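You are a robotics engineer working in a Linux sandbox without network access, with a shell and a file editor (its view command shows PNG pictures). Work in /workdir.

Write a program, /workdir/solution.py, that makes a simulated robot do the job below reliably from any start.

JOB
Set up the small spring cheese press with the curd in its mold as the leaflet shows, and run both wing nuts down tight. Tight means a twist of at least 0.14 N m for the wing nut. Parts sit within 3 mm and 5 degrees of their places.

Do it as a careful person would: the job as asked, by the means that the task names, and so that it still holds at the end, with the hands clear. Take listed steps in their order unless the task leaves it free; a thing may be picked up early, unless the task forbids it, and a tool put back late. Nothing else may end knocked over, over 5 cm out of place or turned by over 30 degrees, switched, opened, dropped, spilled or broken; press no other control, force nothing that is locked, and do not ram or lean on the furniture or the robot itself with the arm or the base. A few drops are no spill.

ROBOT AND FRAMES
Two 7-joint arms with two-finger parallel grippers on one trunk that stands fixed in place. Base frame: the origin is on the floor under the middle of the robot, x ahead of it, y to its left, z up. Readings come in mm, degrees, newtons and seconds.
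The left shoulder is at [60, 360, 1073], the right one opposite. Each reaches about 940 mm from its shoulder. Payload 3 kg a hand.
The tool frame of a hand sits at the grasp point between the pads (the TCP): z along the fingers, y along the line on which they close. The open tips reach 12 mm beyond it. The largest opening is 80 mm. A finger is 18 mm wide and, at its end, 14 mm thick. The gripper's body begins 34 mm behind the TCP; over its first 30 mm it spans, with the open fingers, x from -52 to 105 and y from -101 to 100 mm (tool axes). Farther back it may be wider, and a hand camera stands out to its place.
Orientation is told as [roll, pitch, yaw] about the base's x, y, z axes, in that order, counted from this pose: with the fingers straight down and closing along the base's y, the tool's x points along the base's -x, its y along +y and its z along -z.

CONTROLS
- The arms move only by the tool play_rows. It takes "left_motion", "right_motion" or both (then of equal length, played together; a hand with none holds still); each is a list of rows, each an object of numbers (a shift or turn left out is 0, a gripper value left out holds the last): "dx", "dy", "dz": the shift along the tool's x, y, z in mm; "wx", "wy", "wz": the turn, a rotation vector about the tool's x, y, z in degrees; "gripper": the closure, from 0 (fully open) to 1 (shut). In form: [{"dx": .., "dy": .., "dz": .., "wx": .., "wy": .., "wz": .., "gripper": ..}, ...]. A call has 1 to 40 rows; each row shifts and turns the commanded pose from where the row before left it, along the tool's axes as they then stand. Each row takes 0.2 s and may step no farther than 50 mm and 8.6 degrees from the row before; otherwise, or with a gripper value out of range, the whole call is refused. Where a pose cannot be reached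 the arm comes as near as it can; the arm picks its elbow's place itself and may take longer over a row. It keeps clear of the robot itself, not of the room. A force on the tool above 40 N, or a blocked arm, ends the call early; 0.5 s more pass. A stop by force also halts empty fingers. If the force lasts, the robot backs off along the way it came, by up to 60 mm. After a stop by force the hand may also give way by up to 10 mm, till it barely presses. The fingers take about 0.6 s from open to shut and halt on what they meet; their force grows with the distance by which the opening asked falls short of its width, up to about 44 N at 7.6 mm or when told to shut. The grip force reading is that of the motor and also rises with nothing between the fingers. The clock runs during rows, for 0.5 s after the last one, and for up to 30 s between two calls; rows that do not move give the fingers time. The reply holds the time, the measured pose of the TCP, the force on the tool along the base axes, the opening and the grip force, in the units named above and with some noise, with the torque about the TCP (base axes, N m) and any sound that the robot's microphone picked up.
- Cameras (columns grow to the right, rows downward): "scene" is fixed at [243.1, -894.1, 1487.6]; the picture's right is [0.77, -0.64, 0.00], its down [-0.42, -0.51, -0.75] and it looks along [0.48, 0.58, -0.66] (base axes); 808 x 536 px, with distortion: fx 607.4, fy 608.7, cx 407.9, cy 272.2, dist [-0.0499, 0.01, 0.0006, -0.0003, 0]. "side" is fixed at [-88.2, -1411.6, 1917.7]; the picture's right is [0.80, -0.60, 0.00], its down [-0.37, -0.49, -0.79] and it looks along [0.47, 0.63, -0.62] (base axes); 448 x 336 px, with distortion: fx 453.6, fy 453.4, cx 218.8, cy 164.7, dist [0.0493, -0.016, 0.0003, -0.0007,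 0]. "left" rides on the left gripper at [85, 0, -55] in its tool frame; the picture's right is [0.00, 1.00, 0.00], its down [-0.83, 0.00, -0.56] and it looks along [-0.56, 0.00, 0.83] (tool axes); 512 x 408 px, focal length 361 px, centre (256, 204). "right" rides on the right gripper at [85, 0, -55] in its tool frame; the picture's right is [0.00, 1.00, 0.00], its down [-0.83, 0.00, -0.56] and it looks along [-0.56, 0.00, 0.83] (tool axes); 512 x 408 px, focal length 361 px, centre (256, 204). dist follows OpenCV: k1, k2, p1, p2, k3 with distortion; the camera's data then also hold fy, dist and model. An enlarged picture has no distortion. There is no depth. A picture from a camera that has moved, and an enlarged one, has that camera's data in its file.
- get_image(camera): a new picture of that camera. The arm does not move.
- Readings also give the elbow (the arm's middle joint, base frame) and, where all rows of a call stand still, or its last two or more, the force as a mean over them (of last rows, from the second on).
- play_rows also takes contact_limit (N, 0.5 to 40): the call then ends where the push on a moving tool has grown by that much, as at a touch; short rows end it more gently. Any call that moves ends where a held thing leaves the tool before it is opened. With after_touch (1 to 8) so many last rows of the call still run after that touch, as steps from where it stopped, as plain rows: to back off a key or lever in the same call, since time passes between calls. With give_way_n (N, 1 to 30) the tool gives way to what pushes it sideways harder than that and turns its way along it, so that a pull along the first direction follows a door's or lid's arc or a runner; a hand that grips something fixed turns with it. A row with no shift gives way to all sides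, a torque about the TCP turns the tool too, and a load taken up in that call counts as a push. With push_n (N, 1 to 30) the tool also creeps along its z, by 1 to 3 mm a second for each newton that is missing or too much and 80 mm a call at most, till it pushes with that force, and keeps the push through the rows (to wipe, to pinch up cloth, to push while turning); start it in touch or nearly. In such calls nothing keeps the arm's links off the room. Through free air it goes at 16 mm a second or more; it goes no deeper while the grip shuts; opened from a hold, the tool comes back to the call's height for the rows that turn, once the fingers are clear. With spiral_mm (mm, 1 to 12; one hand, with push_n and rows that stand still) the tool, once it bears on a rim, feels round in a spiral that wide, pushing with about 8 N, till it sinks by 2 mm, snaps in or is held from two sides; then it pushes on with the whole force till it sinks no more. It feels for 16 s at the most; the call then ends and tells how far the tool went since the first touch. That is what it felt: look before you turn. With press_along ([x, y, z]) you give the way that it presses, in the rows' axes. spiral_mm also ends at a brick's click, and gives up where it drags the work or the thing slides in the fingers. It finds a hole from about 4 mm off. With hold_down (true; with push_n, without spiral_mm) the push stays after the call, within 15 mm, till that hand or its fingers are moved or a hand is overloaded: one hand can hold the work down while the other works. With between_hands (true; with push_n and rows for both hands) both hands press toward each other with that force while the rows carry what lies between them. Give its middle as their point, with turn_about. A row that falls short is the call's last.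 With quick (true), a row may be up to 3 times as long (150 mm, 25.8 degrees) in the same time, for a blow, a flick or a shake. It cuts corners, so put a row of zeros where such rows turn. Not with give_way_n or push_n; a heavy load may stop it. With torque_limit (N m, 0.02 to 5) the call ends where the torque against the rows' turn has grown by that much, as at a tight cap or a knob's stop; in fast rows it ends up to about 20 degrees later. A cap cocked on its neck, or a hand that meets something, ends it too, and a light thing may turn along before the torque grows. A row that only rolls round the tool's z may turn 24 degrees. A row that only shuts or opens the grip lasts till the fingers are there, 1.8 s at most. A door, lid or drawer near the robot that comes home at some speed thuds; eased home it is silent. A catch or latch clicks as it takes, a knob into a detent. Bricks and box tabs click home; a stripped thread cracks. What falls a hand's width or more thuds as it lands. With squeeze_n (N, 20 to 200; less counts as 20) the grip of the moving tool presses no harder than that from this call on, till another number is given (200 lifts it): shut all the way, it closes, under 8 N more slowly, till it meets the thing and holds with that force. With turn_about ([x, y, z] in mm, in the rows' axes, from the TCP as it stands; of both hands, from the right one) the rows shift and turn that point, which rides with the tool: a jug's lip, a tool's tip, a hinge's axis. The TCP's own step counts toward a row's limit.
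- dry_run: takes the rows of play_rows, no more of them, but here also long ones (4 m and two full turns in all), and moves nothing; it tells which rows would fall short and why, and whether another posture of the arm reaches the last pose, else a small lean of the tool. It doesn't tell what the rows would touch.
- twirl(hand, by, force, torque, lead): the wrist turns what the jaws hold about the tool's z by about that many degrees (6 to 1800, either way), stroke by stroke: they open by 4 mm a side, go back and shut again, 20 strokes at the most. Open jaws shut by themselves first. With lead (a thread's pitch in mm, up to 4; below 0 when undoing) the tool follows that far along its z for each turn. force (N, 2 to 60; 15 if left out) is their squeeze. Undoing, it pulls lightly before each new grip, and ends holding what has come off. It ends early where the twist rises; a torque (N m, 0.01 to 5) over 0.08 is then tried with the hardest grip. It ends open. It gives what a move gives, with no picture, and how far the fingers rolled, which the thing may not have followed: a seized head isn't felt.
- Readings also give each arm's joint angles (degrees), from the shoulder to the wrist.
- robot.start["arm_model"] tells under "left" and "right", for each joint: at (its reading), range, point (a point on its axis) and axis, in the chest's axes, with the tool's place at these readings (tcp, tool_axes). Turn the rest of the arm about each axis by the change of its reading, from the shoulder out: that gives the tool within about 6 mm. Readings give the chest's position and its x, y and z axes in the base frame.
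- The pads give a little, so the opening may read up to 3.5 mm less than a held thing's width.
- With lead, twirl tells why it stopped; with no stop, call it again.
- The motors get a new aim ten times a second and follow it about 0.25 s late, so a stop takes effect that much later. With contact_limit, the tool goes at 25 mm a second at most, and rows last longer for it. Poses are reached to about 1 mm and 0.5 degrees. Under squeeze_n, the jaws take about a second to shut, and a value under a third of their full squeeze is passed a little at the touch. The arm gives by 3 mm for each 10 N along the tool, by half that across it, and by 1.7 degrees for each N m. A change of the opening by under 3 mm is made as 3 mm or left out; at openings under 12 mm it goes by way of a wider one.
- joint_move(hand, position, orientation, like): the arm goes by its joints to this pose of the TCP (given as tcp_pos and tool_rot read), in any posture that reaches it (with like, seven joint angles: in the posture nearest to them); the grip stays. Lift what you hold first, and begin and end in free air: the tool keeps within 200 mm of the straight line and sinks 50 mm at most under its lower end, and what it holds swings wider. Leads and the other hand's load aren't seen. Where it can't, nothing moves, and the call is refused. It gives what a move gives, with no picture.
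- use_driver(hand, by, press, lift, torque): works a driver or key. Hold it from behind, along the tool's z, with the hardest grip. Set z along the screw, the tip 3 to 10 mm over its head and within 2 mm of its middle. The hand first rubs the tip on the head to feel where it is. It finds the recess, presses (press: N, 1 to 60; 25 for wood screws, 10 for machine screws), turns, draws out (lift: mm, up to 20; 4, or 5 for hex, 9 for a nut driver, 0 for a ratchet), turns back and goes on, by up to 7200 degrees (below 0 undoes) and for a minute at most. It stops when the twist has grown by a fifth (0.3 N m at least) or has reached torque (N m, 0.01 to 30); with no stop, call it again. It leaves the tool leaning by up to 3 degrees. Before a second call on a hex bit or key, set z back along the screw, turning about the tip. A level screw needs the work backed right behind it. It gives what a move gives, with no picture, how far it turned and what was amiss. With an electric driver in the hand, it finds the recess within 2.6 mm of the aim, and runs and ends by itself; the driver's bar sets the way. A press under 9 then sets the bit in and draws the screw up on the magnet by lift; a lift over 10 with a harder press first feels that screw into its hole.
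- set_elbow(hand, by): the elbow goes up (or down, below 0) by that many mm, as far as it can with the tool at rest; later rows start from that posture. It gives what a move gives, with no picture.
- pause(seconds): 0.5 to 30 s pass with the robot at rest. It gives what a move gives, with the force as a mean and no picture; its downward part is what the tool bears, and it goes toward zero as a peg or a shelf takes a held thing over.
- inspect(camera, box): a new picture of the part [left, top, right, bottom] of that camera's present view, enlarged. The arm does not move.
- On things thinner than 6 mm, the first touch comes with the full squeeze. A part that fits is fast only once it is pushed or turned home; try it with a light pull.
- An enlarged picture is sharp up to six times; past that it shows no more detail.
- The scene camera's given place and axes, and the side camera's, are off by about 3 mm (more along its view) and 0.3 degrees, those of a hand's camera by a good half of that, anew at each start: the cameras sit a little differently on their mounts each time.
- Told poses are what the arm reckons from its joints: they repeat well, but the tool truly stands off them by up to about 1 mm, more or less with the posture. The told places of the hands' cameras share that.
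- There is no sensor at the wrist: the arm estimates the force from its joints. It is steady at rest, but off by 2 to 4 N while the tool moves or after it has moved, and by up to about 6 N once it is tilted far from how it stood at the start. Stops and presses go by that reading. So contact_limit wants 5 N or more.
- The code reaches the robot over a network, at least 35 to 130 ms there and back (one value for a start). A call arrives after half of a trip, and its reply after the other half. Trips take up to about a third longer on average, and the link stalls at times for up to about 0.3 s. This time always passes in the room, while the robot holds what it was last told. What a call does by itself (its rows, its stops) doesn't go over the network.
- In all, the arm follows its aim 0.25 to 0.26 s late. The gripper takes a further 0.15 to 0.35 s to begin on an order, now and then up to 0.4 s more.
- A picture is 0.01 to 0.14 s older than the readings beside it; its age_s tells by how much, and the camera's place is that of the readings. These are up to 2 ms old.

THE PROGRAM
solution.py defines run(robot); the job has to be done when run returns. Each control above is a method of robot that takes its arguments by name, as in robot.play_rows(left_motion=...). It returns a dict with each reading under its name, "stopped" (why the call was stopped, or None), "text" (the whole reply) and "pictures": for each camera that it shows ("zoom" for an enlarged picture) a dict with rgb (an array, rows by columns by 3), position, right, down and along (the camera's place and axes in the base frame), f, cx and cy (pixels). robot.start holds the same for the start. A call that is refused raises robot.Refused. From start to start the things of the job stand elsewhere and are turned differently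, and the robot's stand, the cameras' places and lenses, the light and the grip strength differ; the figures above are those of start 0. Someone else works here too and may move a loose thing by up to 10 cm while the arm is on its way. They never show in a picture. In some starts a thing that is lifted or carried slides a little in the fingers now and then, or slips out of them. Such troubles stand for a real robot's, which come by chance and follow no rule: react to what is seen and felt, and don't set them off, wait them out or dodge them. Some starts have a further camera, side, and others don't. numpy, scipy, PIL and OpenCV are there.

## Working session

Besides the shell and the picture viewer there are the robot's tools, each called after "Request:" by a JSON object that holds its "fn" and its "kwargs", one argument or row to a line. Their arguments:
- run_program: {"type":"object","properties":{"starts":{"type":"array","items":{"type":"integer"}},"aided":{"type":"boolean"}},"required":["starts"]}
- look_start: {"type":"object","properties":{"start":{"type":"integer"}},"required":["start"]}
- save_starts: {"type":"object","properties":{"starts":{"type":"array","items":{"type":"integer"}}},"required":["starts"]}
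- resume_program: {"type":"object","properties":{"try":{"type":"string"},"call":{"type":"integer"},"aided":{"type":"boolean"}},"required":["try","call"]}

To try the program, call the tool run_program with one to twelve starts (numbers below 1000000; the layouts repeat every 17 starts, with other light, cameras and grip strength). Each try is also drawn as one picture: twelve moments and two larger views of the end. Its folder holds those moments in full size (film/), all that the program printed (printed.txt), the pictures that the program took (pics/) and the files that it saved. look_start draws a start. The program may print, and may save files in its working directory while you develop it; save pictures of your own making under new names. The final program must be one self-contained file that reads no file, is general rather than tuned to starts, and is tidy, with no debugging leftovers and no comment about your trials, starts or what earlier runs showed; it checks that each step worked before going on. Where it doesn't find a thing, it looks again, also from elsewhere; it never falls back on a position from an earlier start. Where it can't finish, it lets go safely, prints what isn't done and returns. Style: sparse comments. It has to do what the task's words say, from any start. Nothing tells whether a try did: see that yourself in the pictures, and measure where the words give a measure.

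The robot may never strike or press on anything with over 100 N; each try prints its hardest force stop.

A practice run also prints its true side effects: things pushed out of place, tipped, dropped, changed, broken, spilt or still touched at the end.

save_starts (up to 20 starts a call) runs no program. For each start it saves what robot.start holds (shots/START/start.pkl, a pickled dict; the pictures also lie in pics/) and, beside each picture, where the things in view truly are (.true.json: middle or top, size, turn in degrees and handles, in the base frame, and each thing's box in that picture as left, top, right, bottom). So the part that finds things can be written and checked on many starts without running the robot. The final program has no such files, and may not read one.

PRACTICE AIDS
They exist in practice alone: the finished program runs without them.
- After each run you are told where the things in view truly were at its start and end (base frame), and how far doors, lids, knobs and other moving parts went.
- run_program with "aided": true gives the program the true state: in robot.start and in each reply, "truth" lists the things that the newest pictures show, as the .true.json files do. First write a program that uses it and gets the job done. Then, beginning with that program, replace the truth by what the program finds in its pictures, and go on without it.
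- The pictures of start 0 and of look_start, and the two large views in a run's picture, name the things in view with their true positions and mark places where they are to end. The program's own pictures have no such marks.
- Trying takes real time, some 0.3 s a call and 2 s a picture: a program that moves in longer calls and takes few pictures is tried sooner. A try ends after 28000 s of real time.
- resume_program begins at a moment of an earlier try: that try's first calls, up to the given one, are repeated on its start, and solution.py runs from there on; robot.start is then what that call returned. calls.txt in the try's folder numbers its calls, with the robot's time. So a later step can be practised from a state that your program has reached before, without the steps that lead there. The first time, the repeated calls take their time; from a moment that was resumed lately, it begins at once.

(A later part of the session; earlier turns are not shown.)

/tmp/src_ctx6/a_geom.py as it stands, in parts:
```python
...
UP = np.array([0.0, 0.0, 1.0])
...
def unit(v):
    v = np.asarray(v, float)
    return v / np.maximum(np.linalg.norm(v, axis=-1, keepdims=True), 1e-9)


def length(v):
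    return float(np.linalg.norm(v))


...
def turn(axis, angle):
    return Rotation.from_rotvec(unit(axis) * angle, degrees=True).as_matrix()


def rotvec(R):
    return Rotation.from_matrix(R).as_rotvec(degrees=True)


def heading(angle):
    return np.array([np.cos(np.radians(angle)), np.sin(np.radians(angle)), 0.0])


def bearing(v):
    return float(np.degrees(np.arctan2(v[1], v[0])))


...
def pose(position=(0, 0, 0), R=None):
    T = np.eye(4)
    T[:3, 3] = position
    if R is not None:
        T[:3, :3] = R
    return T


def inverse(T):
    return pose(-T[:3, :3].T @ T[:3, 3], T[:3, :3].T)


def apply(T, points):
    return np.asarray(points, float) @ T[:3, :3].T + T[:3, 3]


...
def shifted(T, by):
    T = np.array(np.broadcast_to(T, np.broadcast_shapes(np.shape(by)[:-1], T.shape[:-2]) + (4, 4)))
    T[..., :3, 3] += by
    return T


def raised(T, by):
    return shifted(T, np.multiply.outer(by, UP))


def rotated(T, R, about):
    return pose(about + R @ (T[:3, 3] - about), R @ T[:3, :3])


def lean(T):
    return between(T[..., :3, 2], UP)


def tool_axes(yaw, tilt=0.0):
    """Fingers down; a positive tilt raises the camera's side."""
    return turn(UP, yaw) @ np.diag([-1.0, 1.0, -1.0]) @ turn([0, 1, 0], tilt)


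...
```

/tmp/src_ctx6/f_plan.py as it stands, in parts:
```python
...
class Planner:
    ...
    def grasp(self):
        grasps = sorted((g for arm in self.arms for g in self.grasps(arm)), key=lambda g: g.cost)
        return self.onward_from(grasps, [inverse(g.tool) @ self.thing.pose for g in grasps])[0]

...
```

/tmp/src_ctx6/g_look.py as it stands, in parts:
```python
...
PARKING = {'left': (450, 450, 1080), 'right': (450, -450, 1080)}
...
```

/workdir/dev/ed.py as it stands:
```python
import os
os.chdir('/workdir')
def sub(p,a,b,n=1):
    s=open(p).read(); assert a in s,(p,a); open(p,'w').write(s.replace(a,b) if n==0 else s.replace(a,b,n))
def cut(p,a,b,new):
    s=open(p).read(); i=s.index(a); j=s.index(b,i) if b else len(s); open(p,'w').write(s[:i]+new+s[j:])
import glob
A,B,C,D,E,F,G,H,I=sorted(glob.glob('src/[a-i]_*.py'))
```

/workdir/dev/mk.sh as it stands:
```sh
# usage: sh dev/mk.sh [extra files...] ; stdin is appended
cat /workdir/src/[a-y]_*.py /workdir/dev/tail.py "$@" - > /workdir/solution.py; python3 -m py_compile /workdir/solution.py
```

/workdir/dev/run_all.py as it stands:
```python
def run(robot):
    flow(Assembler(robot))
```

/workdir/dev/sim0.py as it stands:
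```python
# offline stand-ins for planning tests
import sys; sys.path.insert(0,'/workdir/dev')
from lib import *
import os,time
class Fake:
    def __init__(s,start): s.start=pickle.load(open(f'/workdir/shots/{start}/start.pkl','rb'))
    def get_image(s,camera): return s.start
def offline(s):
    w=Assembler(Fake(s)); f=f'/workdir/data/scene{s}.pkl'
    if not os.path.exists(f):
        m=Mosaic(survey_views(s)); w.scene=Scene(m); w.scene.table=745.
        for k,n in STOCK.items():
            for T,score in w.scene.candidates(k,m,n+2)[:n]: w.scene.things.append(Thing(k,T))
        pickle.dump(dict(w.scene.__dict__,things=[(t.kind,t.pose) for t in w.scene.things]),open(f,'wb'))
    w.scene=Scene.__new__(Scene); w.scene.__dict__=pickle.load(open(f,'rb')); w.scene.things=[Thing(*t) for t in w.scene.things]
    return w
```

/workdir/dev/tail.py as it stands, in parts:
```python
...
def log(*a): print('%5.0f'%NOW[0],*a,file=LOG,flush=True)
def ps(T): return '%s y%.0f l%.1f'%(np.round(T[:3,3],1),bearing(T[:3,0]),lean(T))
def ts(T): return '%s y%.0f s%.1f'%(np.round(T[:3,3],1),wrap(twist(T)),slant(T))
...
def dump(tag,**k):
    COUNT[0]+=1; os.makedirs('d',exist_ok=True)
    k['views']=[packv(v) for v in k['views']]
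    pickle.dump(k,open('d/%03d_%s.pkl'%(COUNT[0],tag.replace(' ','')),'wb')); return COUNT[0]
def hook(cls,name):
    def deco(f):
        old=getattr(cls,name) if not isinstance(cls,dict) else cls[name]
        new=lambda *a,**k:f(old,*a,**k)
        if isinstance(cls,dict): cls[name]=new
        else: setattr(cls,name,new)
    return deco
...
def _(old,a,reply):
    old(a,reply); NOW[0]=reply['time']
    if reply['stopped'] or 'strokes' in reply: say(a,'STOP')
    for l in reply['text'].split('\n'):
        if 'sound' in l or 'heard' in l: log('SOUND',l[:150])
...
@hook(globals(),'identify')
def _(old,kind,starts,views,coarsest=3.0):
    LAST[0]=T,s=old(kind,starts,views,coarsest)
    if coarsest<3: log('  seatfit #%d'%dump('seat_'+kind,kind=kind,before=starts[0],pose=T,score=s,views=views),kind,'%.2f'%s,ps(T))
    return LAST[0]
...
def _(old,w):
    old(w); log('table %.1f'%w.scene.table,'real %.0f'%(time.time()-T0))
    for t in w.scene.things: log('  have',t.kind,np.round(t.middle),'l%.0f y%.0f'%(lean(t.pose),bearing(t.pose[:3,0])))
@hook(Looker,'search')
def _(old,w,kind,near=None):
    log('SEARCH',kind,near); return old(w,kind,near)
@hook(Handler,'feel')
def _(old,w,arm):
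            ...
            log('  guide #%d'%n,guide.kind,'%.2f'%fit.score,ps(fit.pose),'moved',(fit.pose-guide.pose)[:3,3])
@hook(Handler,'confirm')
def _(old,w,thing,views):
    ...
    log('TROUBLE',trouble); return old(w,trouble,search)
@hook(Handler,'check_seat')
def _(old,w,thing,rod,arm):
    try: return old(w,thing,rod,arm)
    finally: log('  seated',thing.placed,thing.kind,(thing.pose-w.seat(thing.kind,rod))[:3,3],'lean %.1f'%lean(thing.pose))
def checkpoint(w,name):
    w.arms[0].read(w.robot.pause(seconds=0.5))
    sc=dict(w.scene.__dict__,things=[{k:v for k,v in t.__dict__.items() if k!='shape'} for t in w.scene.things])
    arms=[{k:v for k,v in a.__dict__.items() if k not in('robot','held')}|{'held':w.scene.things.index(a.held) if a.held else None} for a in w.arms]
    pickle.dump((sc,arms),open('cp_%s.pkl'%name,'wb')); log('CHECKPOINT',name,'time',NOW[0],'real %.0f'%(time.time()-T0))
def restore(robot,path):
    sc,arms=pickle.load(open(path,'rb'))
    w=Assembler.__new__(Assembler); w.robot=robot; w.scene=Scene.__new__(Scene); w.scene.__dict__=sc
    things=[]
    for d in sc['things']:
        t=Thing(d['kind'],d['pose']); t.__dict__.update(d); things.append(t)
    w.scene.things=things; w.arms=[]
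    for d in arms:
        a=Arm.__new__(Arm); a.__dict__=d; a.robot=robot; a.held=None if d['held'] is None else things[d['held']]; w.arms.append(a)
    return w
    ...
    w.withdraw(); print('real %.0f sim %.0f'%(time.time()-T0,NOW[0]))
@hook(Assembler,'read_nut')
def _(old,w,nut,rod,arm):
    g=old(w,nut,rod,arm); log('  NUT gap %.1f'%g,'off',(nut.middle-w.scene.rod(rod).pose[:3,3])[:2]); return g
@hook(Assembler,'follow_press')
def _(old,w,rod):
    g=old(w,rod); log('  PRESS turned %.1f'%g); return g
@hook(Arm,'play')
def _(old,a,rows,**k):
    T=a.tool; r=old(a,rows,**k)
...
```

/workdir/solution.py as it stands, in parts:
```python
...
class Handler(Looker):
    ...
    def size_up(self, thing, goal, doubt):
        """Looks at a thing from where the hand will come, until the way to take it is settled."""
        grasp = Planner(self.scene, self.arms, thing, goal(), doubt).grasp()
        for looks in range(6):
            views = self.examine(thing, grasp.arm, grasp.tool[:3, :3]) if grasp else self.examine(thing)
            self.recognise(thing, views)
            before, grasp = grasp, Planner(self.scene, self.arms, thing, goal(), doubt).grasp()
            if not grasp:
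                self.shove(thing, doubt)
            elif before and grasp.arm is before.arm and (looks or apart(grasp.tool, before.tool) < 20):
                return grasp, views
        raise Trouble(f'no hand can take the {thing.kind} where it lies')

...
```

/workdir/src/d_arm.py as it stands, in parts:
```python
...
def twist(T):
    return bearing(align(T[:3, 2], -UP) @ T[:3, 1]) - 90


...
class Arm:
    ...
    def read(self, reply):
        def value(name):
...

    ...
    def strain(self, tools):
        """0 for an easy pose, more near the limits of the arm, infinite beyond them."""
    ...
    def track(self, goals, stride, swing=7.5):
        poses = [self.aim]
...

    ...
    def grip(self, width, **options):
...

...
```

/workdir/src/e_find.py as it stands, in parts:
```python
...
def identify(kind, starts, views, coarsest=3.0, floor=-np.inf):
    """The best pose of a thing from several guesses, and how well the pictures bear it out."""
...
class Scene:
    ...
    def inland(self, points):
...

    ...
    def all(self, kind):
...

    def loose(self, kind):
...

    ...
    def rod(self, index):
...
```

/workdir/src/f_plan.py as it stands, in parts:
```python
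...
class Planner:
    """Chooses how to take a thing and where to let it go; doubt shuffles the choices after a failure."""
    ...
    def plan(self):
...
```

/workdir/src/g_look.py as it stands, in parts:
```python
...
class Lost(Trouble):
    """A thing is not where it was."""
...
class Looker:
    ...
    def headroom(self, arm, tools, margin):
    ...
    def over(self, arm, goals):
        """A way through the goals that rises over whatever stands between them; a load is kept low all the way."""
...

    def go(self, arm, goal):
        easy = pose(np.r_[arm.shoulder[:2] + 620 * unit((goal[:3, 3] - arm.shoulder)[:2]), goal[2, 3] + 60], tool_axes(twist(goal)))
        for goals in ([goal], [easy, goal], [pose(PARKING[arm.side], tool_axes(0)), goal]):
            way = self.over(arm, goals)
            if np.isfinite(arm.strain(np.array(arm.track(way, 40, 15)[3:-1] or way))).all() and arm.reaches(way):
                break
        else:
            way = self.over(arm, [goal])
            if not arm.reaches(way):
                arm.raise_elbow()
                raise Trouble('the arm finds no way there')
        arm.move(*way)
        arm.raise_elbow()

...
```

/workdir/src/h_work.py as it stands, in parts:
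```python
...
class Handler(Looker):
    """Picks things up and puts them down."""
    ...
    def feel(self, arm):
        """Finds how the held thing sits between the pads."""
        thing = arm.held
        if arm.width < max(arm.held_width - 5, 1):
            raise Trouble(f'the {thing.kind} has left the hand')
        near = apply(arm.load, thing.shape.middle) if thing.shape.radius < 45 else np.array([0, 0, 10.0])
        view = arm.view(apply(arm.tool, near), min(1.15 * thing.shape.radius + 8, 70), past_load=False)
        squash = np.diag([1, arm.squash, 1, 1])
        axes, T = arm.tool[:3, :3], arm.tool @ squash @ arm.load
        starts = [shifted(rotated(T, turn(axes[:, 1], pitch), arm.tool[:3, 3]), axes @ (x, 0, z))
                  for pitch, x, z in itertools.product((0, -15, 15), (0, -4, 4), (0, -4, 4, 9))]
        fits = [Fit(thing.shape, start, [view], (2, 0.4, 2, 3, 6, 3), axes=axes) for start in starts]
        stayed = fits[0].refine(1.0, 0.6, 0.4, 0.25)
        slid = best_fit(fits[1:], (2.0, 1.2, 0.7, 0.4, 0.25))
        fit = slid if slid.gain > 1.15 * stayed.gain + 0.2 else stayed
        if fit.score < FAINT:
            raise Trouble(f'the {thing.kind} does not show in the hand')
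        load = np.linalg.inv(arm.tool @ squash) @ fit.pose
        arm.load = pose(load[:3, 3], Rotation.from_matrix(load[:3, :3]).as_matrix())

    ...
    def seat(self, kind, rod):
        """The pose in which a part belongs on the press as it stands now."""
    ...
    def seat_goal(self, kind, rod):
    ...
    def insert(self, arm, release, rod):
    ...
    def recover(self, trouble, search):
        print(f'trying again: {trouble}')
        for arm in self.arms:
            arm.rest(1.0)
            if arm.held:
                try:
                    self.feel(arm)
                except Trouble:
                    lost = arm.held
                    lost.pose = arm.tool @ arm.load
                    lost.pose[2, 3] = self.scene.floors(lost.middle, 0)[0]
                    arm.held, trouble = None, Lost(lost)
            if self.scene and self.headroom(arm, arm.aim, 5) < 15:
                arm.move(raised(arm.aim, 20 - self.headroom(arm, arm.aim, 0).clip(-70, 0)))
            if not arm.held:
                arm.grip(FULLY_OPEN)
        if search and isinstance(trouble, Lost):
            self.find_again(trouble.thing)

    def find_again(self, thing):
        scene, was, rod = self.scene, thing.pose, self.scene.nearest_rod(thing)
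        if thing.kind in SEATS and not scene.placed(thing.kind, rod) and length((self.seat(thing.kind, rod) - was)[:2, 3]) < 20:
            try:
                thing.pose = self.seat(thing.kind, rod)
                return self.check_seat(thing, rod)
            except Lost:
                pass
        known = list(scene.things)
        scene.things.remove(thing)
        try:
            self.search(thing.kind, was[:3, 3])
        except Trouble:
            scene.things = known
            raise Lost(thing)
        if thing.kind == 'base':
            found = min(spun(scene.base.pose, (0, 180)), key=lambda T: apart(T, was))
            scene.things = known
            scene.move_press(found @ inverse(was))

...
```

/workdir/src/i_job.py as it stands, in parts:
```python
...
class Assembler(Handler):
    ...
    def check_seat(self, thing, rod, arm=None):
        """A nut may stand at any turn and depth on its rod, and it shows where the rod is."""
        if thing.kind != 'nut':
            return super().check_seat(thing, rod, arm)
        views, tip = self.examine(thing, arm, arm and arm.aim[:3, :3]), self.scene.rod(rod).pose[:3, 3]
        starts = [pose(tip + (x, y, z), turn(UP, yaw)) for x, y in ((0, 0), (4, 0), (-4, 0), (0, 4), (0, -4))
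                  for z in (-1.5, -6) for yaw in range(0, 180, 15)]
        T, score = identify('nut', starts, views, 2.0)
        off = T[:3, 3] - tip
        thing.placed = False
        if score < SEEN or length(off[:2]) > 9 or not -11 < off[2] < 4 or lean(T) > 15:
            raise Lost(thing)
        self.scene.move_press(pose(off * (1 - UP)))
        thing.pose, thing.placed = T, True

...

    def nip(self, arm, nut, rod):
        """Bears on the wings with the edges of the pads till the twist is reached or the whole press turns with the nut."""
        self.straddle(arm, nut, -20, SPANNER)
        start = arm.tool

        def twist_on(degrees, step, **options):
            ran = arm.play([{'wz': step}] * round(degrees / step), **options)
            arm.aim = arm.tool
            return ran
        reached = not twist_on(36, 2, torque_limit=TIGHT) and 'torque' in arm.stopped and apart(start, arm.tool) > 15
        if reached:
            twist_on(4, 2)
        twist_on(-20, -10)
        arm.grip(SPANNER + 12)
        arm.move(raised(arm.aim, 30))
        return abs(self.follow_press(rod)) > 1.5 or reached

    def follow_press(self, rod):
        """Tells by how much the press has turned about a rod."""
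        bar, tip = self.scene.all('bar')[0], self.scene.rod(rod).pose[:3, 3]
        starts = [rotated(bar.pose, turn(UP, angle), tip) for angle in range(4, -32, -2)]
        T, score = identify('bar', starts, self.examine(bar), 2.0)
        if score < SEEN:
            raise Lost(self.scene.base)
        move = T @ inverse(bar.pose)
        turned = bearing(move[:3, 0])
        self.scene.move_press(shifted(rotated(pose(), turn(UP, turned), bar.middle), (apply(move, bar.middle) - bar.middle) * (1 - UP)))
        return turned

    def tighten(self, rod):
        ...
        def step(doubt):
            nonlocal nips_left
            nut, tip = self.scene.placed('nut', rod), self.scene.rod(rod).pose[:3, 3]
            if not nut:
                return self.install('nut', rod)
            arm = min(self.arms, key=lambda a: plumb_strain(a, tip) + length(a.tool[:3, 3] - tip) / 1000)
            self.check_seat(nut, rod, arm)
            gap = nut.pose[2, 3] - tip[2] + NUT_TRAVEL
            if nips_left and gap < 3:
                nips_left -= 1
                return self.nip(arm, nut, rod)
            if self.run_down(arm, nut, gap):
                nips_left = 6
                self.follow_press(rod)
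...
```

```bash
cd /workdir && cat > /tmp/e4.py <<'EOF'
exec(open('/workdir/dev/ed.py').read())
sub(H,"""        if arm.width < max(arm.held_width - 5, 1):
""","""        if arm.width < max(arm.held_width - 5, 1) or arm.squeeze < 0.3:
""")
sub(H,"""                    arm.held, trouble = None, Lost(lost)
""","""                    arm.held, trouble = None, Lost(lost)
                    arm.grip(arm.held_width + 9)
""")
sub(H,"""        known = list(scene.things)
        scene.things.remove(thing)
""","""        known = scene.things
        scene.things = [t for t in known if t is not thing and not (t.placed and thing.kind == 'base')]
""")
sub(I,"""            return super().check_seat(thing, rod, arm)
""","""            return super().check_seat(thing, rod, arm)
        if not arm:
            self.follow_press()
            thing.pose = self.seat('nut', rod)
""")
sub(I,"self.follow_press(rod)","self.follow_press()",0)
cut(I,"    def follow_press(self","        T, score = identify('bar'",'''    def follow_press(self):
        """Tells by how much the press has turned about one of its rods."""
        bar = self.scene.all('bar')[0]
        starts = [rotated(bar.pose, turn(UP, angle), self.scene.rod(rod).pose[:3, 3]) for rod in (0, 1) for angle in range(4, -32, -2)]
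''')
sub(I,"def nip(self, arm, nut, rod):","def nip(self, arm, nut):")
sub(I,"self.nip(arm, nut, rod)","self.nip(arm, nut)")
# ---- dev hooks
T='dev/tail.py'
sub(T,"    old(a,reply); NOW[0]=reply['time']","    old(a,reply); a.reply=reply; a.force=np.array(reply[a.side+'_wrist_force']); NOW[0]=reply['time']")
sub(T,"""def _(old,kind,starts,views,coarsest=3.0):
    LAST[0]=T,s=old(kind,starts,views,coarsest)""","""def _(old,kind,starts,views,coarsest=3.0,floor=-np.inf):
    LAST[0]=T,s=old(kind,starts,views,coarsest,floor)""")
cut(T,"@hook(Handler,'feel')","@hook(Handler,'confirm')",'''BF=[None]
@hook(globals(),'best_fit')
def _(old,*a,**k):
    BF[0]=old(*a,**k); return BF[0]
@hook(Handler,'feel')
def _(old,w,arm):
    before=arm.load; BF[0]=None
    try: return old(w,arm)
    finally:
      if BF[0]:
        fit=BF[0]; new=arm.load; mid=fit.shape.middle
        n=dump('feel_'+arm.held.kind,kind=arm.held.kind,before=arm.tool@before,pose=arm.tool@np.diag([1,arm.squash,1,1])@new,tool=arm.tool,score=fit.score,views=fit.views)
        log('  feel #%d'%n,arm.held.kind,'%.2f'%fit.score,'shift',apply(new,mid)-apply(before,mid),'turn',rotvec(new[:3,:3]@before[:3,:3].T).round(1),'w',arm.width,arm.squeeze)
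@hook(Handler,'find_guide')
def _(old,w,arm,guide,axes):
    BF[0]=None
    try: return old(w,arm,guide,axes)
    finally:
        if BF[0]:
            fit=BF[0]; n=dump('guide_'+guide.kind,kind=guide.kind,before=guide.pose,pose=fit.pose,score=fit.score,views=fit.views)
            log('  guide #%d'%n,guide.kind,'%.2f'%fit.score,ps(fit.pose),'moved',(fit.pose-guide.pose)[:3,3],'HELD' if arm.held else '')
@hook(Handler,'close_on')
def _(old,w,thing,grasp):
    r=old(w,thing,grasp)
    if thing.kind=='curd': log('  CURD',r,grasp.arm.width,grasp.arm.squeeze)
    return r
''')
sub(T,"""def _(old,w,thing,rod,arm):
    try: return old(w,thing,rod,arm)""","""def _(old,w,thing,rod,arm=None):
    try: return old(w,thing,rod,arm)""")
sub(T,"@hook(Handler,'check_seat')","@hook(Assembler,'check_seat')")
cut(T,"@hook(Assembler,'read_nut')","@hook(Arm,'play')",'''@hook(Assembler,'follow_press')
def _(old,w):
    g=old(w); log('  PRESS turned %.1f'%g); return g
Handler.deadline=3000
''')
sub(T,"    old(w); log('table","    old(w); log('table")
sub(T,"""'l%.0f y%.0f'%(lean(t.pose),bearing(t.pose[:3,0])))
""","""'l%.0f y%.0f'%(lean(t.pose),bearing(t.pose[:3,0])))
    return True
""")
sub(T,"w=Assembler.__new__(Assembler); w.robot=robot;","w=Assembler.__new__(Assembler);")
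sub(T,"w.arms[0].read(w.robot.pause(seconds=0.5))","w.arms[0].read(w.arms[0].robot.pause(seconds=0.5))")
EOF
python3 /tmp/e4.py; sh dev/mk.sh < dev/run_all.py; sed -n '/^class Assembler/,/def straddle/p' src/i_job.py; sed -i 's/\.grasp()/.plan()[0]/g' dev/t5.py; cat dev/t5.py
```

```text
class Assembler(Handler):
    def install(self, kind, rod=None):
        def step(doubt):
            if self.scene.placed(kind, rod):
                return True
            self.forget_seat()
            if not self.carrier():
                if not self.scene.loose(kind):
                    self.search(kind)
                side = 0 if rod is None else np.sign(self.scene.rod(rod).pose[1, 3] - self.scene.rod(1 - rod).pose[1, 3])
                thing = max(self.scene.loose(kind), key=lambda t: side * t.pose[1, 3])
                grasp, release = Planner(self.scene, self.arms, thing, self.seat_goal(kind, rod), doubt).plan()
                self.find_seat(grasp and grasp.arm, kind, rod, release)
                self.pick_up(thing, lambda: self.seat_goal(kind, rod), doubt)
            arm = self.carrier()
            self.find_seat(arm, kind, rod, Planner(self.scene, self.arms, arm.held, self.seat_goal(kind, rod), doubt).let_go(arm))
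            release = self.line_up(arm, self.seat_goal(kind, rod), doubt)
            if not release.final:
                return self.set_down(arm, release)
            (self.start_nut if kind == 'nut' else self.insert)(arm, release, rod)
            return True
        self.persist(step)

    def start_nut(self, arm, release, rod):
        arm.lower(release.tool[2, 3], 8, 5)
        axis = (arm.aim @ arm.load)[:3, 3]
        poses = [rotated(arm.aim, turn(UP, -angle), axis) for angle in range(0, 201, 8)]
        arm.follow(poses, push_n=5, press_along=[float(v) for v in -arm.aim[2, :3]])
        self.check_seat(self.let_go(arm), rod, arm)

    def check_seat(self, thing, rod, arm=None):
        """A nut may stand at any turn and depth on its rod, and it shows where the rod is."""
        if thing.kind != 'nut':
            return super().check_seat(thing, rod, arm)
        if not arm:
            self.follow_press()
            thing.pose = self.seat('nut', rod)
        views, tip = self.examine(thing, arm, arm and arm.aim[:3, :3]), self.scene.rod(rod).pose[:3, 3]
        starts = [pose(tip + (x, y, z), turn(UP, yaw)) for x, y in ((0, 0), (4, 0), (-4, 0), (0, 4), (0, -4))
                  for z in (-1.5, -6) for yaw in range(0, 180, 15)]
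        T, score = identify('nut', starts, views, 2.0)
        off = T[:3, 3] - tip
        thing.placed = False
        if score < SEEN or length(off[:2]) > 9 or not -11 < off[2] < 4 or lean(T) > 15:
            raise Lost(thing)
        self.scene.move_press(pose(off * (1 - UP)))
        thing.pose, thing.placed = T, True

    def straddle(self, arm, nut, across, opening):
# plans for every part on the given layouts, after the haul
import sys; sys.path.insert(0,'/workdir/dev')
from sim0 import *
def carry(w,t,goal):
        txt=''; sc=w.scene
        for n in range(5):
            P=Planner(sc,w.arms,t,goal); gs=sorted((g for a in w.arms for g in P.grasps(a)),key=lambda g:g.cost)
            g,rel=P.onward_from(gs,[inverse(g.tool)@t.pose for g in gs])
            if not g:
                sh=P.shove()
                if not sh: txt+='!!NONE(n%d)'%len(gs); break
                txt+='>'; t.pose=shifted(t.pose,(sh[3]-t.middle)*0.7); t.pose[2,3]+=sc.floors(t.middle,0)[0]-apply(t.pose,t.shape.corners)[:,2].min(); continue
            txt+='%s%.0f'%(g.arm.side[0],g.cost+rel.cost)
            if rel.final: break
            T=rel.tool@inverse(g.tool)@t.pose; txt+='~' if lean(T)>45 else '_'
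            if lean(T)<45: T=pose(np.r_[apply(T,t.shape.middle)[:2],sc.floors(T[:3,3],0)[0]],turn(UP,bearing(T[:3,0])))
            else:
                R=turn(UP,bearing(T[:3,2])+90)@turn([1,0,0],90); m=apply(T,t.shape.middle); T=pose(m-R@t.shape.middle,R); T[2,3]+=sc.floors(m,0)[0]-apply(T,t.shape.corners)[:,2].min()
            t.pose=T
            if goal is None: break
        return txt
for s in map(int,sys.argv[1:]):
    w=offline(s); sc=w.scene; out=[]
    for a in w.arms: a.tool=a.aim=pose(PARKING[a.side],tool_axes(0))
    for _ in range(3):
        p=best_haul(sc,w.arms,0)
        if p is None: break
        sc.reserved=[Thing('base',T) for T in p]
        for n in range(8):
            t=next(in_the_way(sc,w.arms,sc.reserved),None)
            if not t: break
            out.append('('+t.kind[:3]+':'+carry(w,t,None)+')')
        sc.base.pose=p[-1]
    sc.reserved=[]
    for k,r in [(k,None) for k in ('dish','mold','curd','follower','pusher','bar')]+[(k,r) for k in ('cup','spring','washer','nut') for r in (0,1)]:
        side=0 if r is None else np.sign(sc.rod(r).pose[1,3]-sc.rod(1-r).pose[1,3])
        t=max(sc.loose(k),key=lambda t:side*t.pose[1,3]); txt=carry(w,t,w.seat_goal(k,r))
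        t.pose=w.seat(k,r); t.placed=True; out.append(k[:3]+':'+txt)
    print(s,ps(sc.base.pose)[:-5],' '.join(o for o in out if len(o)>6),flush=True)
```

```bash
cd /workdir && cat > /tmp/t9.py <<'EOF'
import sys; sys.path.insert(0,'/workdir/dev')
from sim0 import *
w=offline(0); sc=w.scene
for a in w.arms: a.tool=a.aim=pose(PARKING[a.side],tool_axes(0))
for k,r in (('dish',None),('mold',None),('curd',None),('cup',0)):
    t=sc.loose(k)[0]; goal=w.seat_goal(k,r)
    g,rel=Planner(sc,w.arms,t,goal).plan(); a=g.arm
    a.held,a.load,a.width=t,inverse(g.tool)@t.pose,g.width; a.aim=a.tool=raised(g.tool,25)
    t0=time.time(); way=w.over(a,[raised(rel.tool,goal.rise)]); print(k,ts(g.tool),'->',ts(rel.tool),'%.2fs'%(time.time()-t0),len(way),len(a.track(way,25)))
    print('  ',[int((T@a.load)[2,3]-745) for T in way], 'room',int(w.headroom(a,np.array(a.track(way,8,3)),6).min()))
    a.held=None; t.pose=w.seat(k,r); t.placed=True
EOF
python3 /tmp/t9.py; (timeout 400 python3 dev/t5.py 0 1 2 3 4 5 6 7 > /tmp/a.txt 2>&1 & timeout 400 python3 dev/t5.py 8 9 10 11 12 13 14 15 16 > /tmp/b.txt 2>&1; wait); cat /tmp/a.txt /tmp/b.txt | cut -c1-200
```

```text
dish [817.8 140.3 782.7] y-60 s15.0 -> [650.9 -93.8 772.4] y-120 s12.0 0.04s 9 27
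   [37, 78, 90, 90, 88, 84, 38, 35, 19] room 13
mold [745.8  55.4 808.4] y-0 s12.2 -> [ 810.3 -205.9  815.9] y54 s12.0 0.04s 8 29
   [37, 61, 104, 160, 174, 174, 146, 39] room 1
curd [ 838.4 -384.4  790.7] y-30 s7.2 -> [ 810.4 -205.1  798. ] y-51 s4.0 0.05s 7 24
   [103, 159, 173, 173, 158, 144, 92] room 14
cup [641.  164.  768.6] y-15 s9.1 -> [ 818.1 -130.8  875.9] y-6 s8.0 0.04s 10 32
   [40, 40, 40, 39, 37, 88, 144, 174, 174, 171] room 13
0 [ 733.5 -180.7  745. ] y-54 (nut:r5~) (nut:r5_) dis:l5_r1 fol:r6_r1 nut:r5_r2 nut:r6_r2
1 [ 683.  -101.8  745. ] y-7 (nut:l4~) (nut:r6_) spr:l3~l6 nut:>r6_r2
2 [ 693.9 -175.1  745. ] y4 (nut:r6_) nut:r4~r5_r2 nut:l2_r2
3 [ 715.9 -178.3  745. ] y-40 (nut:r4~) (nut:r5_) dis:l4_r1 pus:r7_r1 nut:r3_l2 nut:r4~r5_r2
4 [ 705.2 -163.1  745. ] y-10 (nut:>r8_) pus:r6_r2 cup:r5~r5 nut:r5_r2
5 [ 713.4 -164.1  745. ] y-10 (nut:l4~) (nut:l5_) pus:r7_r1 nut:>r5_r2
6 [ 710.7 -169.3  745. ] y-14 (nut:r3~) (nut:r4_) spr:l5~r6 nut:r4~r5_r2
7 [ 661.7 -120.2  745. ] y-34 (nut:l4~) (nut:l5_) pus:r5_r2 nut:>r4~r5_r2
8 [ 704.6 -178.2  745. ] y-52 (nut:l4~) (nut:r5_) (nut:r3_) fol:r5_r1 pus:r6_r1 nut:>r2 nut:r4~r5_r2
9 [ 709.4 -177.   745. ] y-20 (nut:r7~) (nut:r5_) pus:r7_r1 nut:>r5_r2
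10 [ 709.1 -173.7  745. ] y-19 (nut:>r3~) (nut:l5_) nut:r5_r2
11 [ 730.1 -142.7  745. ] y-16 (nut:>r3~) (nut:l5_) pus:r5_r1 nut:>r6~r5_r2
12 [ 727.3 -148.9  745. ] y-22 (nut:l5_) pus:r7_r1 nut:>r6_r2
13 [ 673.9 -197.5  745. ] y2 (nut:r7_) pus:r6_r1 spr:r2~r5 nut:r4~r5_r2 nut:l3_r2
14 [ 684.1 -101.1  745. ] y-8 (nut:r5~) (nut:r5_) spr:r4~r5
15 [ 712.2 -187.   745. ] y-30 (nut:r5_) dis:l5_r1 nut:r5_r2
16 [ 709.3 -125.9  745. ] y19 (nut:>l4_) spr:r3~r5 nut:r3~r5_r2
```

```bash
cd /workdir && cat > /tmp/e5.py <<'EOF'
exec(open('/workdir/dev/ed.py').read())
cut(G,"    def go(self, arm, goal):","            way = self.over(arm, goals)\n",'''    def exposure(self, arm, goals):
        """Grows with the length of a way, the height of the load on it and its nearness to the table's edge."""
        tools = np.array(arm.track(self.over(arm, goals), 25))
        loads = (tools @ arm.load)[:, :3, 3]
        return (loads[:, 2] - self.scene.table + 30 + 6 * np.maximum(50 - self.scene.inland(loads), 0) + 30 * arm.strain(tools)).sum()

    def go(self, arm, goal):
        easy = pose(np.r_[arm.shoulder[:2] + 620 * unit((goal[:3, 3] - arm.shoulder)[:2]), goal[2, 3] + 60], tool_axes(twist(goal)))
        routes = [[goal], [easy, goal], [pose(PARKING[arm.side], tool_axes(0)), goal]]
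        if arm.held and length((goal - arm.aim)[:2, 3]) > 130:
            detours = [[shifted(goal, 130 * heading(side)), goal] for side in range(0, 360, 30)]
            routes = sorted([[goal]] + detours, key=lambda goals: self.exposure(arm, goals))[:2] + routes
        for goals in routes:
''')
EOF
python3 /tmp/e5.py
sed -i 's/t0=time.time(); way=w.over(a,\[raised(rel.tool,goal.rise)\]);/t0=time.time(); G=raised(rel.tool,goal.rise); way=w.over(a,min([[G]]+[[shifted(G,130*heading(s)),G] for s in range(0,360,30)],key=lambda g:w.exposure(a,g)));/; s/^w=offline(0); sc=w.scene/w=offline(int(sys.argv[1])); sc=w.scene; p=best_haul(sc,w.arms,0); sc.base.pose=p[-1]/' /tmp/t9.py; python3 /tmp/t9.py 0; python3 /tmp/t9.py 3
```

```text
dish [817.8 140.3 782.7] y-60 s15.0 -> [ 584.1 -248.3  769. ] y-90 s16.0 0.86s 14 44
   [37, 88, 89, 89, 89, 89, 61, 38, 35, 35, 35, 35, 32, 16] room 16
mold [745.8  55.4 808.4] y-0 s12.2 -> [ 732.9 -180.5  815.9] y-24 s12.0 0.70s 9 28
   [37, 26, 56, 45, 79, 93, 93, 93, 38] room 0
curd [ 838.4 -384.6  790.7] y-0 s7.1 -> [ 733.  -180.6  798. ] y-9 s4.0 0.71s 9 26
   [85, 113, 112, 110, 108, 101, 96, 96, 91] room 13
cup [641.7 164.7 768.6] y-75 s7.3 -> [ 688.8 -119.3  875.9] y-69 s8.0 0.81s 9 29
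   [38, 40, 39, 38, 76, 132, 174, 174, 171] room 12
dish [810.8  98.2 782.7] y-45 s15.3 -> [ 583.4 -259.4  772.2] y-90 s20.0 0.85s 12 41
   [61, 89, 90, 90, 117, 163, 175, 176, 176, 121, 107, 19] room 14
mold [798.6  15.2 809.1] y15 s12.2 -> [ 715.3 -178.2  815.9] y-10 s12.0 0.75s 7 23
   [38, 27, 83, 97, 95, 92, 39] room 1
curd [ 839.  -385.5  790.5] y15 s6.7 -> [ 715.5 -178.3  798. ] y5 s4.0 0.82s 9 26
   [40, 96, 110, 108, 95, 95, 95, 95, 92] room 14
cup [704.9 239.  761.8] y-91 s34.1 -> [ 653.6 -133.5  872.9] y-145 s56.0 0.86s 11 34
   [39, 39, 51, 52, 51, 73, 125, 158, 178, 179, 171] room 8
```

```bash
cd /workdir && sh dev/mk.sh < dev/run_all.py
```

```text
(no output)
```

Request:
{"fn": "run_program", "kwargs": {
  "starts": [43,44,45]
}}

```text
start 43: the program ran to its end; ended at 1673 s after 1097 calls; force stops 0; side effects: none; picture: runs/028_start43/film.png
truly, at the start (base frame, mm): spring press base middle [829.0, -213.0, 825.0], turned 150.0 degrees; whey dish middle [823.0, 155.0, 768.0], turned -123.0 degrees; cheese mold middle [748.0, 24.0, 787.0], turned 111.0 degrees; drained curd middle [839.0, -385.0, 778.0], turned -90.0 degrees; maple follower middle [904.0, -431.0, 767.0], turned -1.0 degrees; walnut pusher middle [923.0, -539.0, 760.0], turned -24.0 degrees; oak crossbar middle [755.0, -465.0, 774.0], turned -90.0 degrees; spring cup middle [639.0, 206.0, 756.0], turned 96.0 degrees; press spring middle [723.0, 199.0, 771.0], turned 121.0 degrees; wide washer middle [685.0, 55.0, 766.0], turned -90.0 degrees; spring cup middle [645.0, -394.0, 762.0], turned 142.0 degrees; press spring middle [649.0, -629.0, 759.0], turned 172.0 degrees; wide washer middle [685.0, -495.0, 766.0], turned -90.0 degrees; wing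 nut middle [750.0, -45.0, 765.0], turned 4.0 degrees; wing nut middle [625.0, -561.0, 753.0], turned -61.0 degrees; cheese mold board middle [760.0, 85.0, 758.0], turned -90.0 degrees
truly, at the end (base frame, mm): spring press base middle [706.0, -192.0, 825.0], turned 144.0 degrees; whey dish middle [705.0, -191.0, 772.0], turned -156.0 degrees; cheese mold middle [704.0, -192.0, 795.0], turned 91.0 degrees; drained curd middle [703.0, -193.0, 786.0], turned -110.0 degrees; maple follower middle [704.0, -191.0, 823.0], turned 87.0 degrees; walnut pusher middle [703.0, -191.0, 834.0], turned -103.0 degrees; oak crossbar middle [706.0, -192.0, 856.0], turned -36.0 degrees; spring cup middle [645.0, -148.0, 868.0], turned 80.0 degrees; press spring middle [645.0, -147.0, 880.0], turned 91.0 degrees; wide washer middle [646.0, -148.0, 895.0], turned -117.0 degrees; spring cup middle [767.0, -237.0, 868.0], turned 136.0 degrees; press spring middle [767.0, -237.0, 880.0], turned 150.0 degrees; wide washer middle [766.0, -237.0, 895.0], turned -91.0 degrees; wing nut middle [645.0, -148.0, 908.0], turned 104.0 degrees; wing nut middle [767.0, -236.0, 908.0], turned -76.0 degrees
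trying again: stopped in row 1 (right hand): the held thing left the tool; the commanded pose is now the measured one
trying again: the cup is not where it was
trying again: the washer does not go in
real 2167 sim 1672

start 44: the program ran to its end; ended at 1885 s after 1190 calls; force stops 0; side effects: none; picture: runs/028_start44/film.png
truly, at the start (base frame, mm): spring press base middle [795.0, -231.0, 825.0], turned -164.0 degrees; whey dish middle [799.0, 167.0, 768.0], turned 139.0 degrees; cheese mold middle [800.0, 15.0, 787.0], turned -90.0 degrees; drained curd middle [839.0, -385.0, 778.0], turned -90.0 degrees; maple follower middle [901.0, -562.0, 767.0], turned 10.0 degrees; walnut pusher middle [929.0, -437.0, 760.0], turned -27.0 degrees; oak crossbar middle [755.0, -465.0, 774.0], turned -90.0 degrees; spring cup middle [623.0, 136.0, 750.0], turned 99.0 degrees; press spring middle [896.0, 132.0, 759.0], turned -92.0 degrees; wide washer middle [685.0, 55.0, 766.0], turned -90.0 degrees; spring cup middle [708.0, -374.0, 762.0], turned 18.0 degrees; press spring middle [730.0, -617.0, 759.0], turned 135.0 degrees; wide washer middle [685.0, -495.0, 766.0], turned -90.0 degrees; wing nut middle [685.0, -57.0, 753.0], turned -11.0 degrees; wing nut middle [641.0, -581.0, 765.0], turned -135.0 degrees; cheese mold board middle [760.0, 85.0, 758.0], turned -90.0 degrees
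truly, at the end (base frame, mm): spring press base middle [697.0, -180.0, 825.0], turned 153.0 degrees; whey dish middle [695.0, -180.0, 772.0], turned 97.0 degrees; cheese mold middle [696.0, -181.0, 795.0], turned -129.0 degrees; drained curd middle [695.0, -182.0, 786.0], turned -86.0 degrees; maple follower middle [695.0, -180.0, 823.0], turned 162.0 degrees; walnut pusher middle [695.0, -180.0, 834.0], turned 5.0 degrees; oak crossbar middle [698.0, -180.0, 856.0], turned -27.0 degrees; spring cup middle [630.0, -146.0, 868.0], turned 85.0 degrees; press spring middle [631.0, -145.0, 880.0], turned -94.0 degrees; wide washer middle [630.0, -146.0, 895.0], turned -111.0 degrees; spring cup middle [764.0, -213.0, 868.0], turned 2.0 degrees; press spring middle [765.0, -213.0, 880.0], turned 124.0 degrees; wide washer middle [764.0, -213.0, 895.0], turned -108.0 degrees; wing nut middle [630.0, -146.0, 908.0], turned -67.0 degrees; wing nut middle [764.0, -214.0, 908.0], turned -67.0 degrees
trying again: the base is not where it was
trying again: the base is not where it was
trying again: the base is not where it was
real 2300 sim 1885

start 45: the program ran to its end; ended at 1026 s after 789 calls; force stops 0; side effects: none; picture: runs/028_start45/film.png
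truly, at the start (base frame, mm): spring press base middle [812.0, -172.0, 825.0], turned -10.0 degrees; whey dish middle [738.0, 237.0, 768.0], turned 19.0 degrees; cheese mold middle [800.0, 65.0, 787.0], turned -90.0 degrees; drained curd middle [839.0, -335.0, 778.0], turned -90.0 degrees; maple follower middle [845.0, -507.0, 773.0], turned -84.0 degrees; walnut pusher middle [919.0, -475.0, 760.0], turned -158.0 degrees; oak crossbar middle [755.0, -415.0, 774.0], turned -90.0 degrees; spring cup middle [883.0, 233.0, 756.0], turned -29.0 degrees; press spring middle [623.0, 188.0, 759.0], turned 145.0 degrees; wide washer middle [685.0, 105.0, 766.0], turned -90.0 degrees; spring cup middle [708.0, -326.0, 762.0], turned -10.0 degrees; press spring middle [712.0, -397.0, 771.0], turned -158.0 degrees; wide washer middle [685.0, -445.0, 766.0], turned -90.0 degrees; wing nut middle [727.0, -10.0, 752.0], turned -30.0 degrees; wing nut middle [734.0, -563.0, 752.0], turned 64.0 degrees; cheese mold board middle [760.0, 135.0, 758.0], turned -90.0 degrees
truly, at the end (base frame, mm): spring press base middle [731.0, -141.0, 825.0], turned -17.0 degrees; whey dish middle [729.0, -140.0, 772.0], turned 2.0 degrees; cheese mold middle [730.0, -141.0, 795.0], turned -91.0 degrees; drained curd middle [731.0, -142.0, 786.0], turned -72.0 degrees; maple follower middle [731.0, -140.0, 823.0], turned -100.0 degrees; walnut pusher middle [731.0, -140.0, 834.0], turned -115.0 degrees; oak crossbar middle [730.0, -141.0, 856.0], turned 164.0 degrees; spring cup middle [658.0, -120.0, 868.0], turned -119.0 degrees; press spring middle [658.0, -119.0, 880.0], turned 144.0 degrees; wide washer middle [685.0, 105.0, 766.0], turned -90.0 degrees; spring cup middle [802.0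, -163.0, 868.0], turned -12.0 degrees; press spring middle [720.0, -370.0, 765.0], turned -180.0 degrees; wide washer middle [685.0, -443.0, 766.0], turned -90.0 degrees; wing nut middle [688.0, 41.0, 767.0], turned 43.0 degrees; wing nut middle [734.0, -563.0, 752.0], turned 64.0 degrees
trying again: stopped in row 3 (left hand): the held thing left the tool; the commanded pose is now the measured one
trying again: the curd is not where it was
trying again: stopped in row 10 (right hand): the held thing left the tool; the commanded pose is now the measured one
trying again: there is no way to put the spring down
trying again: there is no way to put the spring down
trying again: there is no way to put the spring down
trying again: there is no way to put the spring down
trying again: there is no way to put the spring down
trying again: there is no way to put the spring down
trying again: there is no way to put the spring down
,1)]
                                       ~~~~~~~~~^^^^^
  File "solution.py", line 1808, in install
    self.persist(step)
    ~~~~~~~~~~~~^^^^^^
  File "solution.py", line 1778, in persist
    raise Stuck(trouble or 'there is no headway')
<run_path>.Stuck: there is no way to put the spring down

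trying again: there is no way to put the spring down
trying again: there is no way to put the spring down
trying again: there is no way to put the spring down
trying again: there is no way to put the spring down
trying again: there is no way to put the spring down
trying again: there is no way to put the spring down
trying again: there is no way to put the spring down
trying again: there is no way to put the spring down
could not clear the hands: there is no way to put the spring down
real 1082 sim 1026
```

```bash
cd /workdir && grep -n "TROUBLE\|^ *[0-9]* ==\|SEARCH\|PRESS\|CURD\|HELD" runs/028_start44/log.txt | cut -c1-150; echo; grep -n -A22 "== spring1" runs/028_start45/log.txt | cut -c1-220
```

```text
1:    0 == look
29:  116 == base
81:  292 == dish
85:  305 TROUBLE the base is not where it was
86:  311 SEARCH base [ 702.28 -173.92  744.51]
90:  358 TROUBLE the base is not where it was
91:  364 SEARCH base [ 701.83 -171.28  744.52]
98:  415 TROUBLE the base is not where it was
99:  420 SEARCH base [ 701.75 -171.36  744.52]
142:  580 == mold
156:  627   guide #44 dish 0.49 [ 699.9 -173.6  760.8] y-32 l0.1 moved [-0.33 -1.14 -0.56] HELD
165:  651 == curd
175:  682   CURD True 45.2 2.1
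186:  708 == follower
226:  832 == pusher
250:  910 == bar
271:  968 == cup0
291: 1021 == cup1
311: 1069 == spring0
334: 1127 == spring1
355: 1190 == washer0
377: 1242 == washer1
397: 1293 == nut0
421: 1353 == nut1
461: 1470 == tight0
473: 1638   PRESS turned -0.6
484: 1674   PRESS turned -6.9
486: 1676 == tight1
498: 1847   PRESS turned -0.8
509: 1878   PRESS turned -1.4

285:  828 == spring1
286-  828   plan spring n47 right grasp 1.0 [ 710.  -396.1  781.5] y-0 s0.2 open 31 -> final 0.5 [ 801.9 -160.8  889. ] y-2 s0.0 fall 0.0 lean 0 0.1s
287-  838   guide #81 rod 0.61 [ 801.3 -161.4  904.3] y-17 l0.2 moved [-0.67 -0.64  0.87] 
288-  838   plan spring n47 right grasp 1.0 [ 710.  -396.1  781.5] y-0 s0.2 open 31 -> final 0.5 [ 801.3 -161.4  889.8] y-2 s0.0 fall 0.0 lean 0 0.1s
289-  843   recognise #82 spring 0.47 [ 711.3 -395.9  756.4] y-0 l0.3 mid [ 711.4 -395.9  770.4] moved [ 1.3  0.2 -0.1]
290-  843   plan spring n47 right grasp 0.2 [ 711.4 -396.   781.4] y-0 s0.3 open 31 -> final 0.5 [ 801.3 -161.4  889.8] y-2 s0.0 fall 0.0 lean 0 0.1s
291-  846   confirm moved [-0.   -0.12 -0.03]
292-  848     grip 30.6 r [ 711.  -394.9  827.8] y-0 s0.2 err [-0.4  1.2 -0.6] F [1.3, -2.5, -0.2] M -0.11 w 32.1 0.0 q [2, 36, -6, 103, 6, 39, -7] 
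293-  854     lowered True -0.4 over the level F [ 0.  -1.  -0.2]
294-  857     grip 0.0 r [ 711.9 -395.7  781. ] y-0 s0.3 err [-0.5  1.3 -0.4] F [-0.4, -1.2, -0.3] M 0.08 w 15.1 19.3 q [2, 42, -6, 101, 6, 36, -7] 
295-  858   feel #84 spring 0.58 shift [-1.46  0.09  0.53] turn [-0.6 -0.8 -0. ] w 15.1 19.1
296-  858   plan spring n1 right grasp 0.0 [ 711.6 -396.3  805.8] y-0 s0.3 open 0 -> final 0.6 [ 800.5 -161.3  890. ] y-2 s1.2 fall 0.0 lean 0 0.0s
297-  858   plan spring n1 right grasp 0.0 [ 711.6 -396.3  805.8] y-0 s0.3 open 0 -> final 0.6 [ 800.5 -161.3  890. ] y-2 s1.2 fall 0.0 lean 0 0.0s
298-  862     STOP r [ 724.2 -325.2  817.5] y-1 s0.8 err [ -76.3 -163.8 -124. ] F [1.0, -2.4, -0.7] M 0.05 w 0.0 22.0 q [8, 40, -6, 99, 5, 41, 1] ['stopped in row 10 (right hand): the held thing left the tool; the comman
299-  862 TROUBLE stopped in row 10 (right hand): the held thing left the tool; the commanded pose is now the measured one
300-  867     grip 24.1 r [ 724.6 -325.   817.5] y-1 s0.8 err [0.4 0.2 0. ] F [0.7, -2.2, -0.6] M -0.1 w 23.9 0.1 q [8, 40, -6, 99, 5, 41, 1] 
301-  868 SEARCH spring [ 725.54 -324.86  755.9 ]
302-  892   recognise #85 spring 0.31 [ 718.4 -384.6  763.8] y179 l88.1 mid [ 718.6 -370.6  764.3] moved [-0.3  0.2  2. ]
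303-  892   plan spring n29 right grasp 2.7 [ 719.3 -370.8  770.5] y-1 s8.2 open 42 -> stage 0.6 [ 726.  -321.2  770.8] y150 s0.0 fall 0.0 lean 90 1.9s
304-  892   plan spring n29 right grasp 2.7 [ 719.3 -370.8  770.5] y-1 s8.2 open 42 -> stage 0.6 [ 726.  -321.2  770.8] y150 s0.0 fall 0.0 lean 90 1.6s
305-  903   recognise #86 spring 0.32 [ 720.1 -356.   764.1] y-0 l92.2 mid [ 720.1 -370.   763.5] moved [ 1.5  0.6 -0.8]
306-  903   plan spring n22 right grasp 2.0 [ 720.1 -370.2  769.6] y-0 s2.2 open 42 -> stage 0.7 [ 749.9 -309.1  770.5] y30 s0.0 fall 0.0 lean 90 1.5s
307-  907   confirm moved [ 0.09  0.03 -0.09]
```

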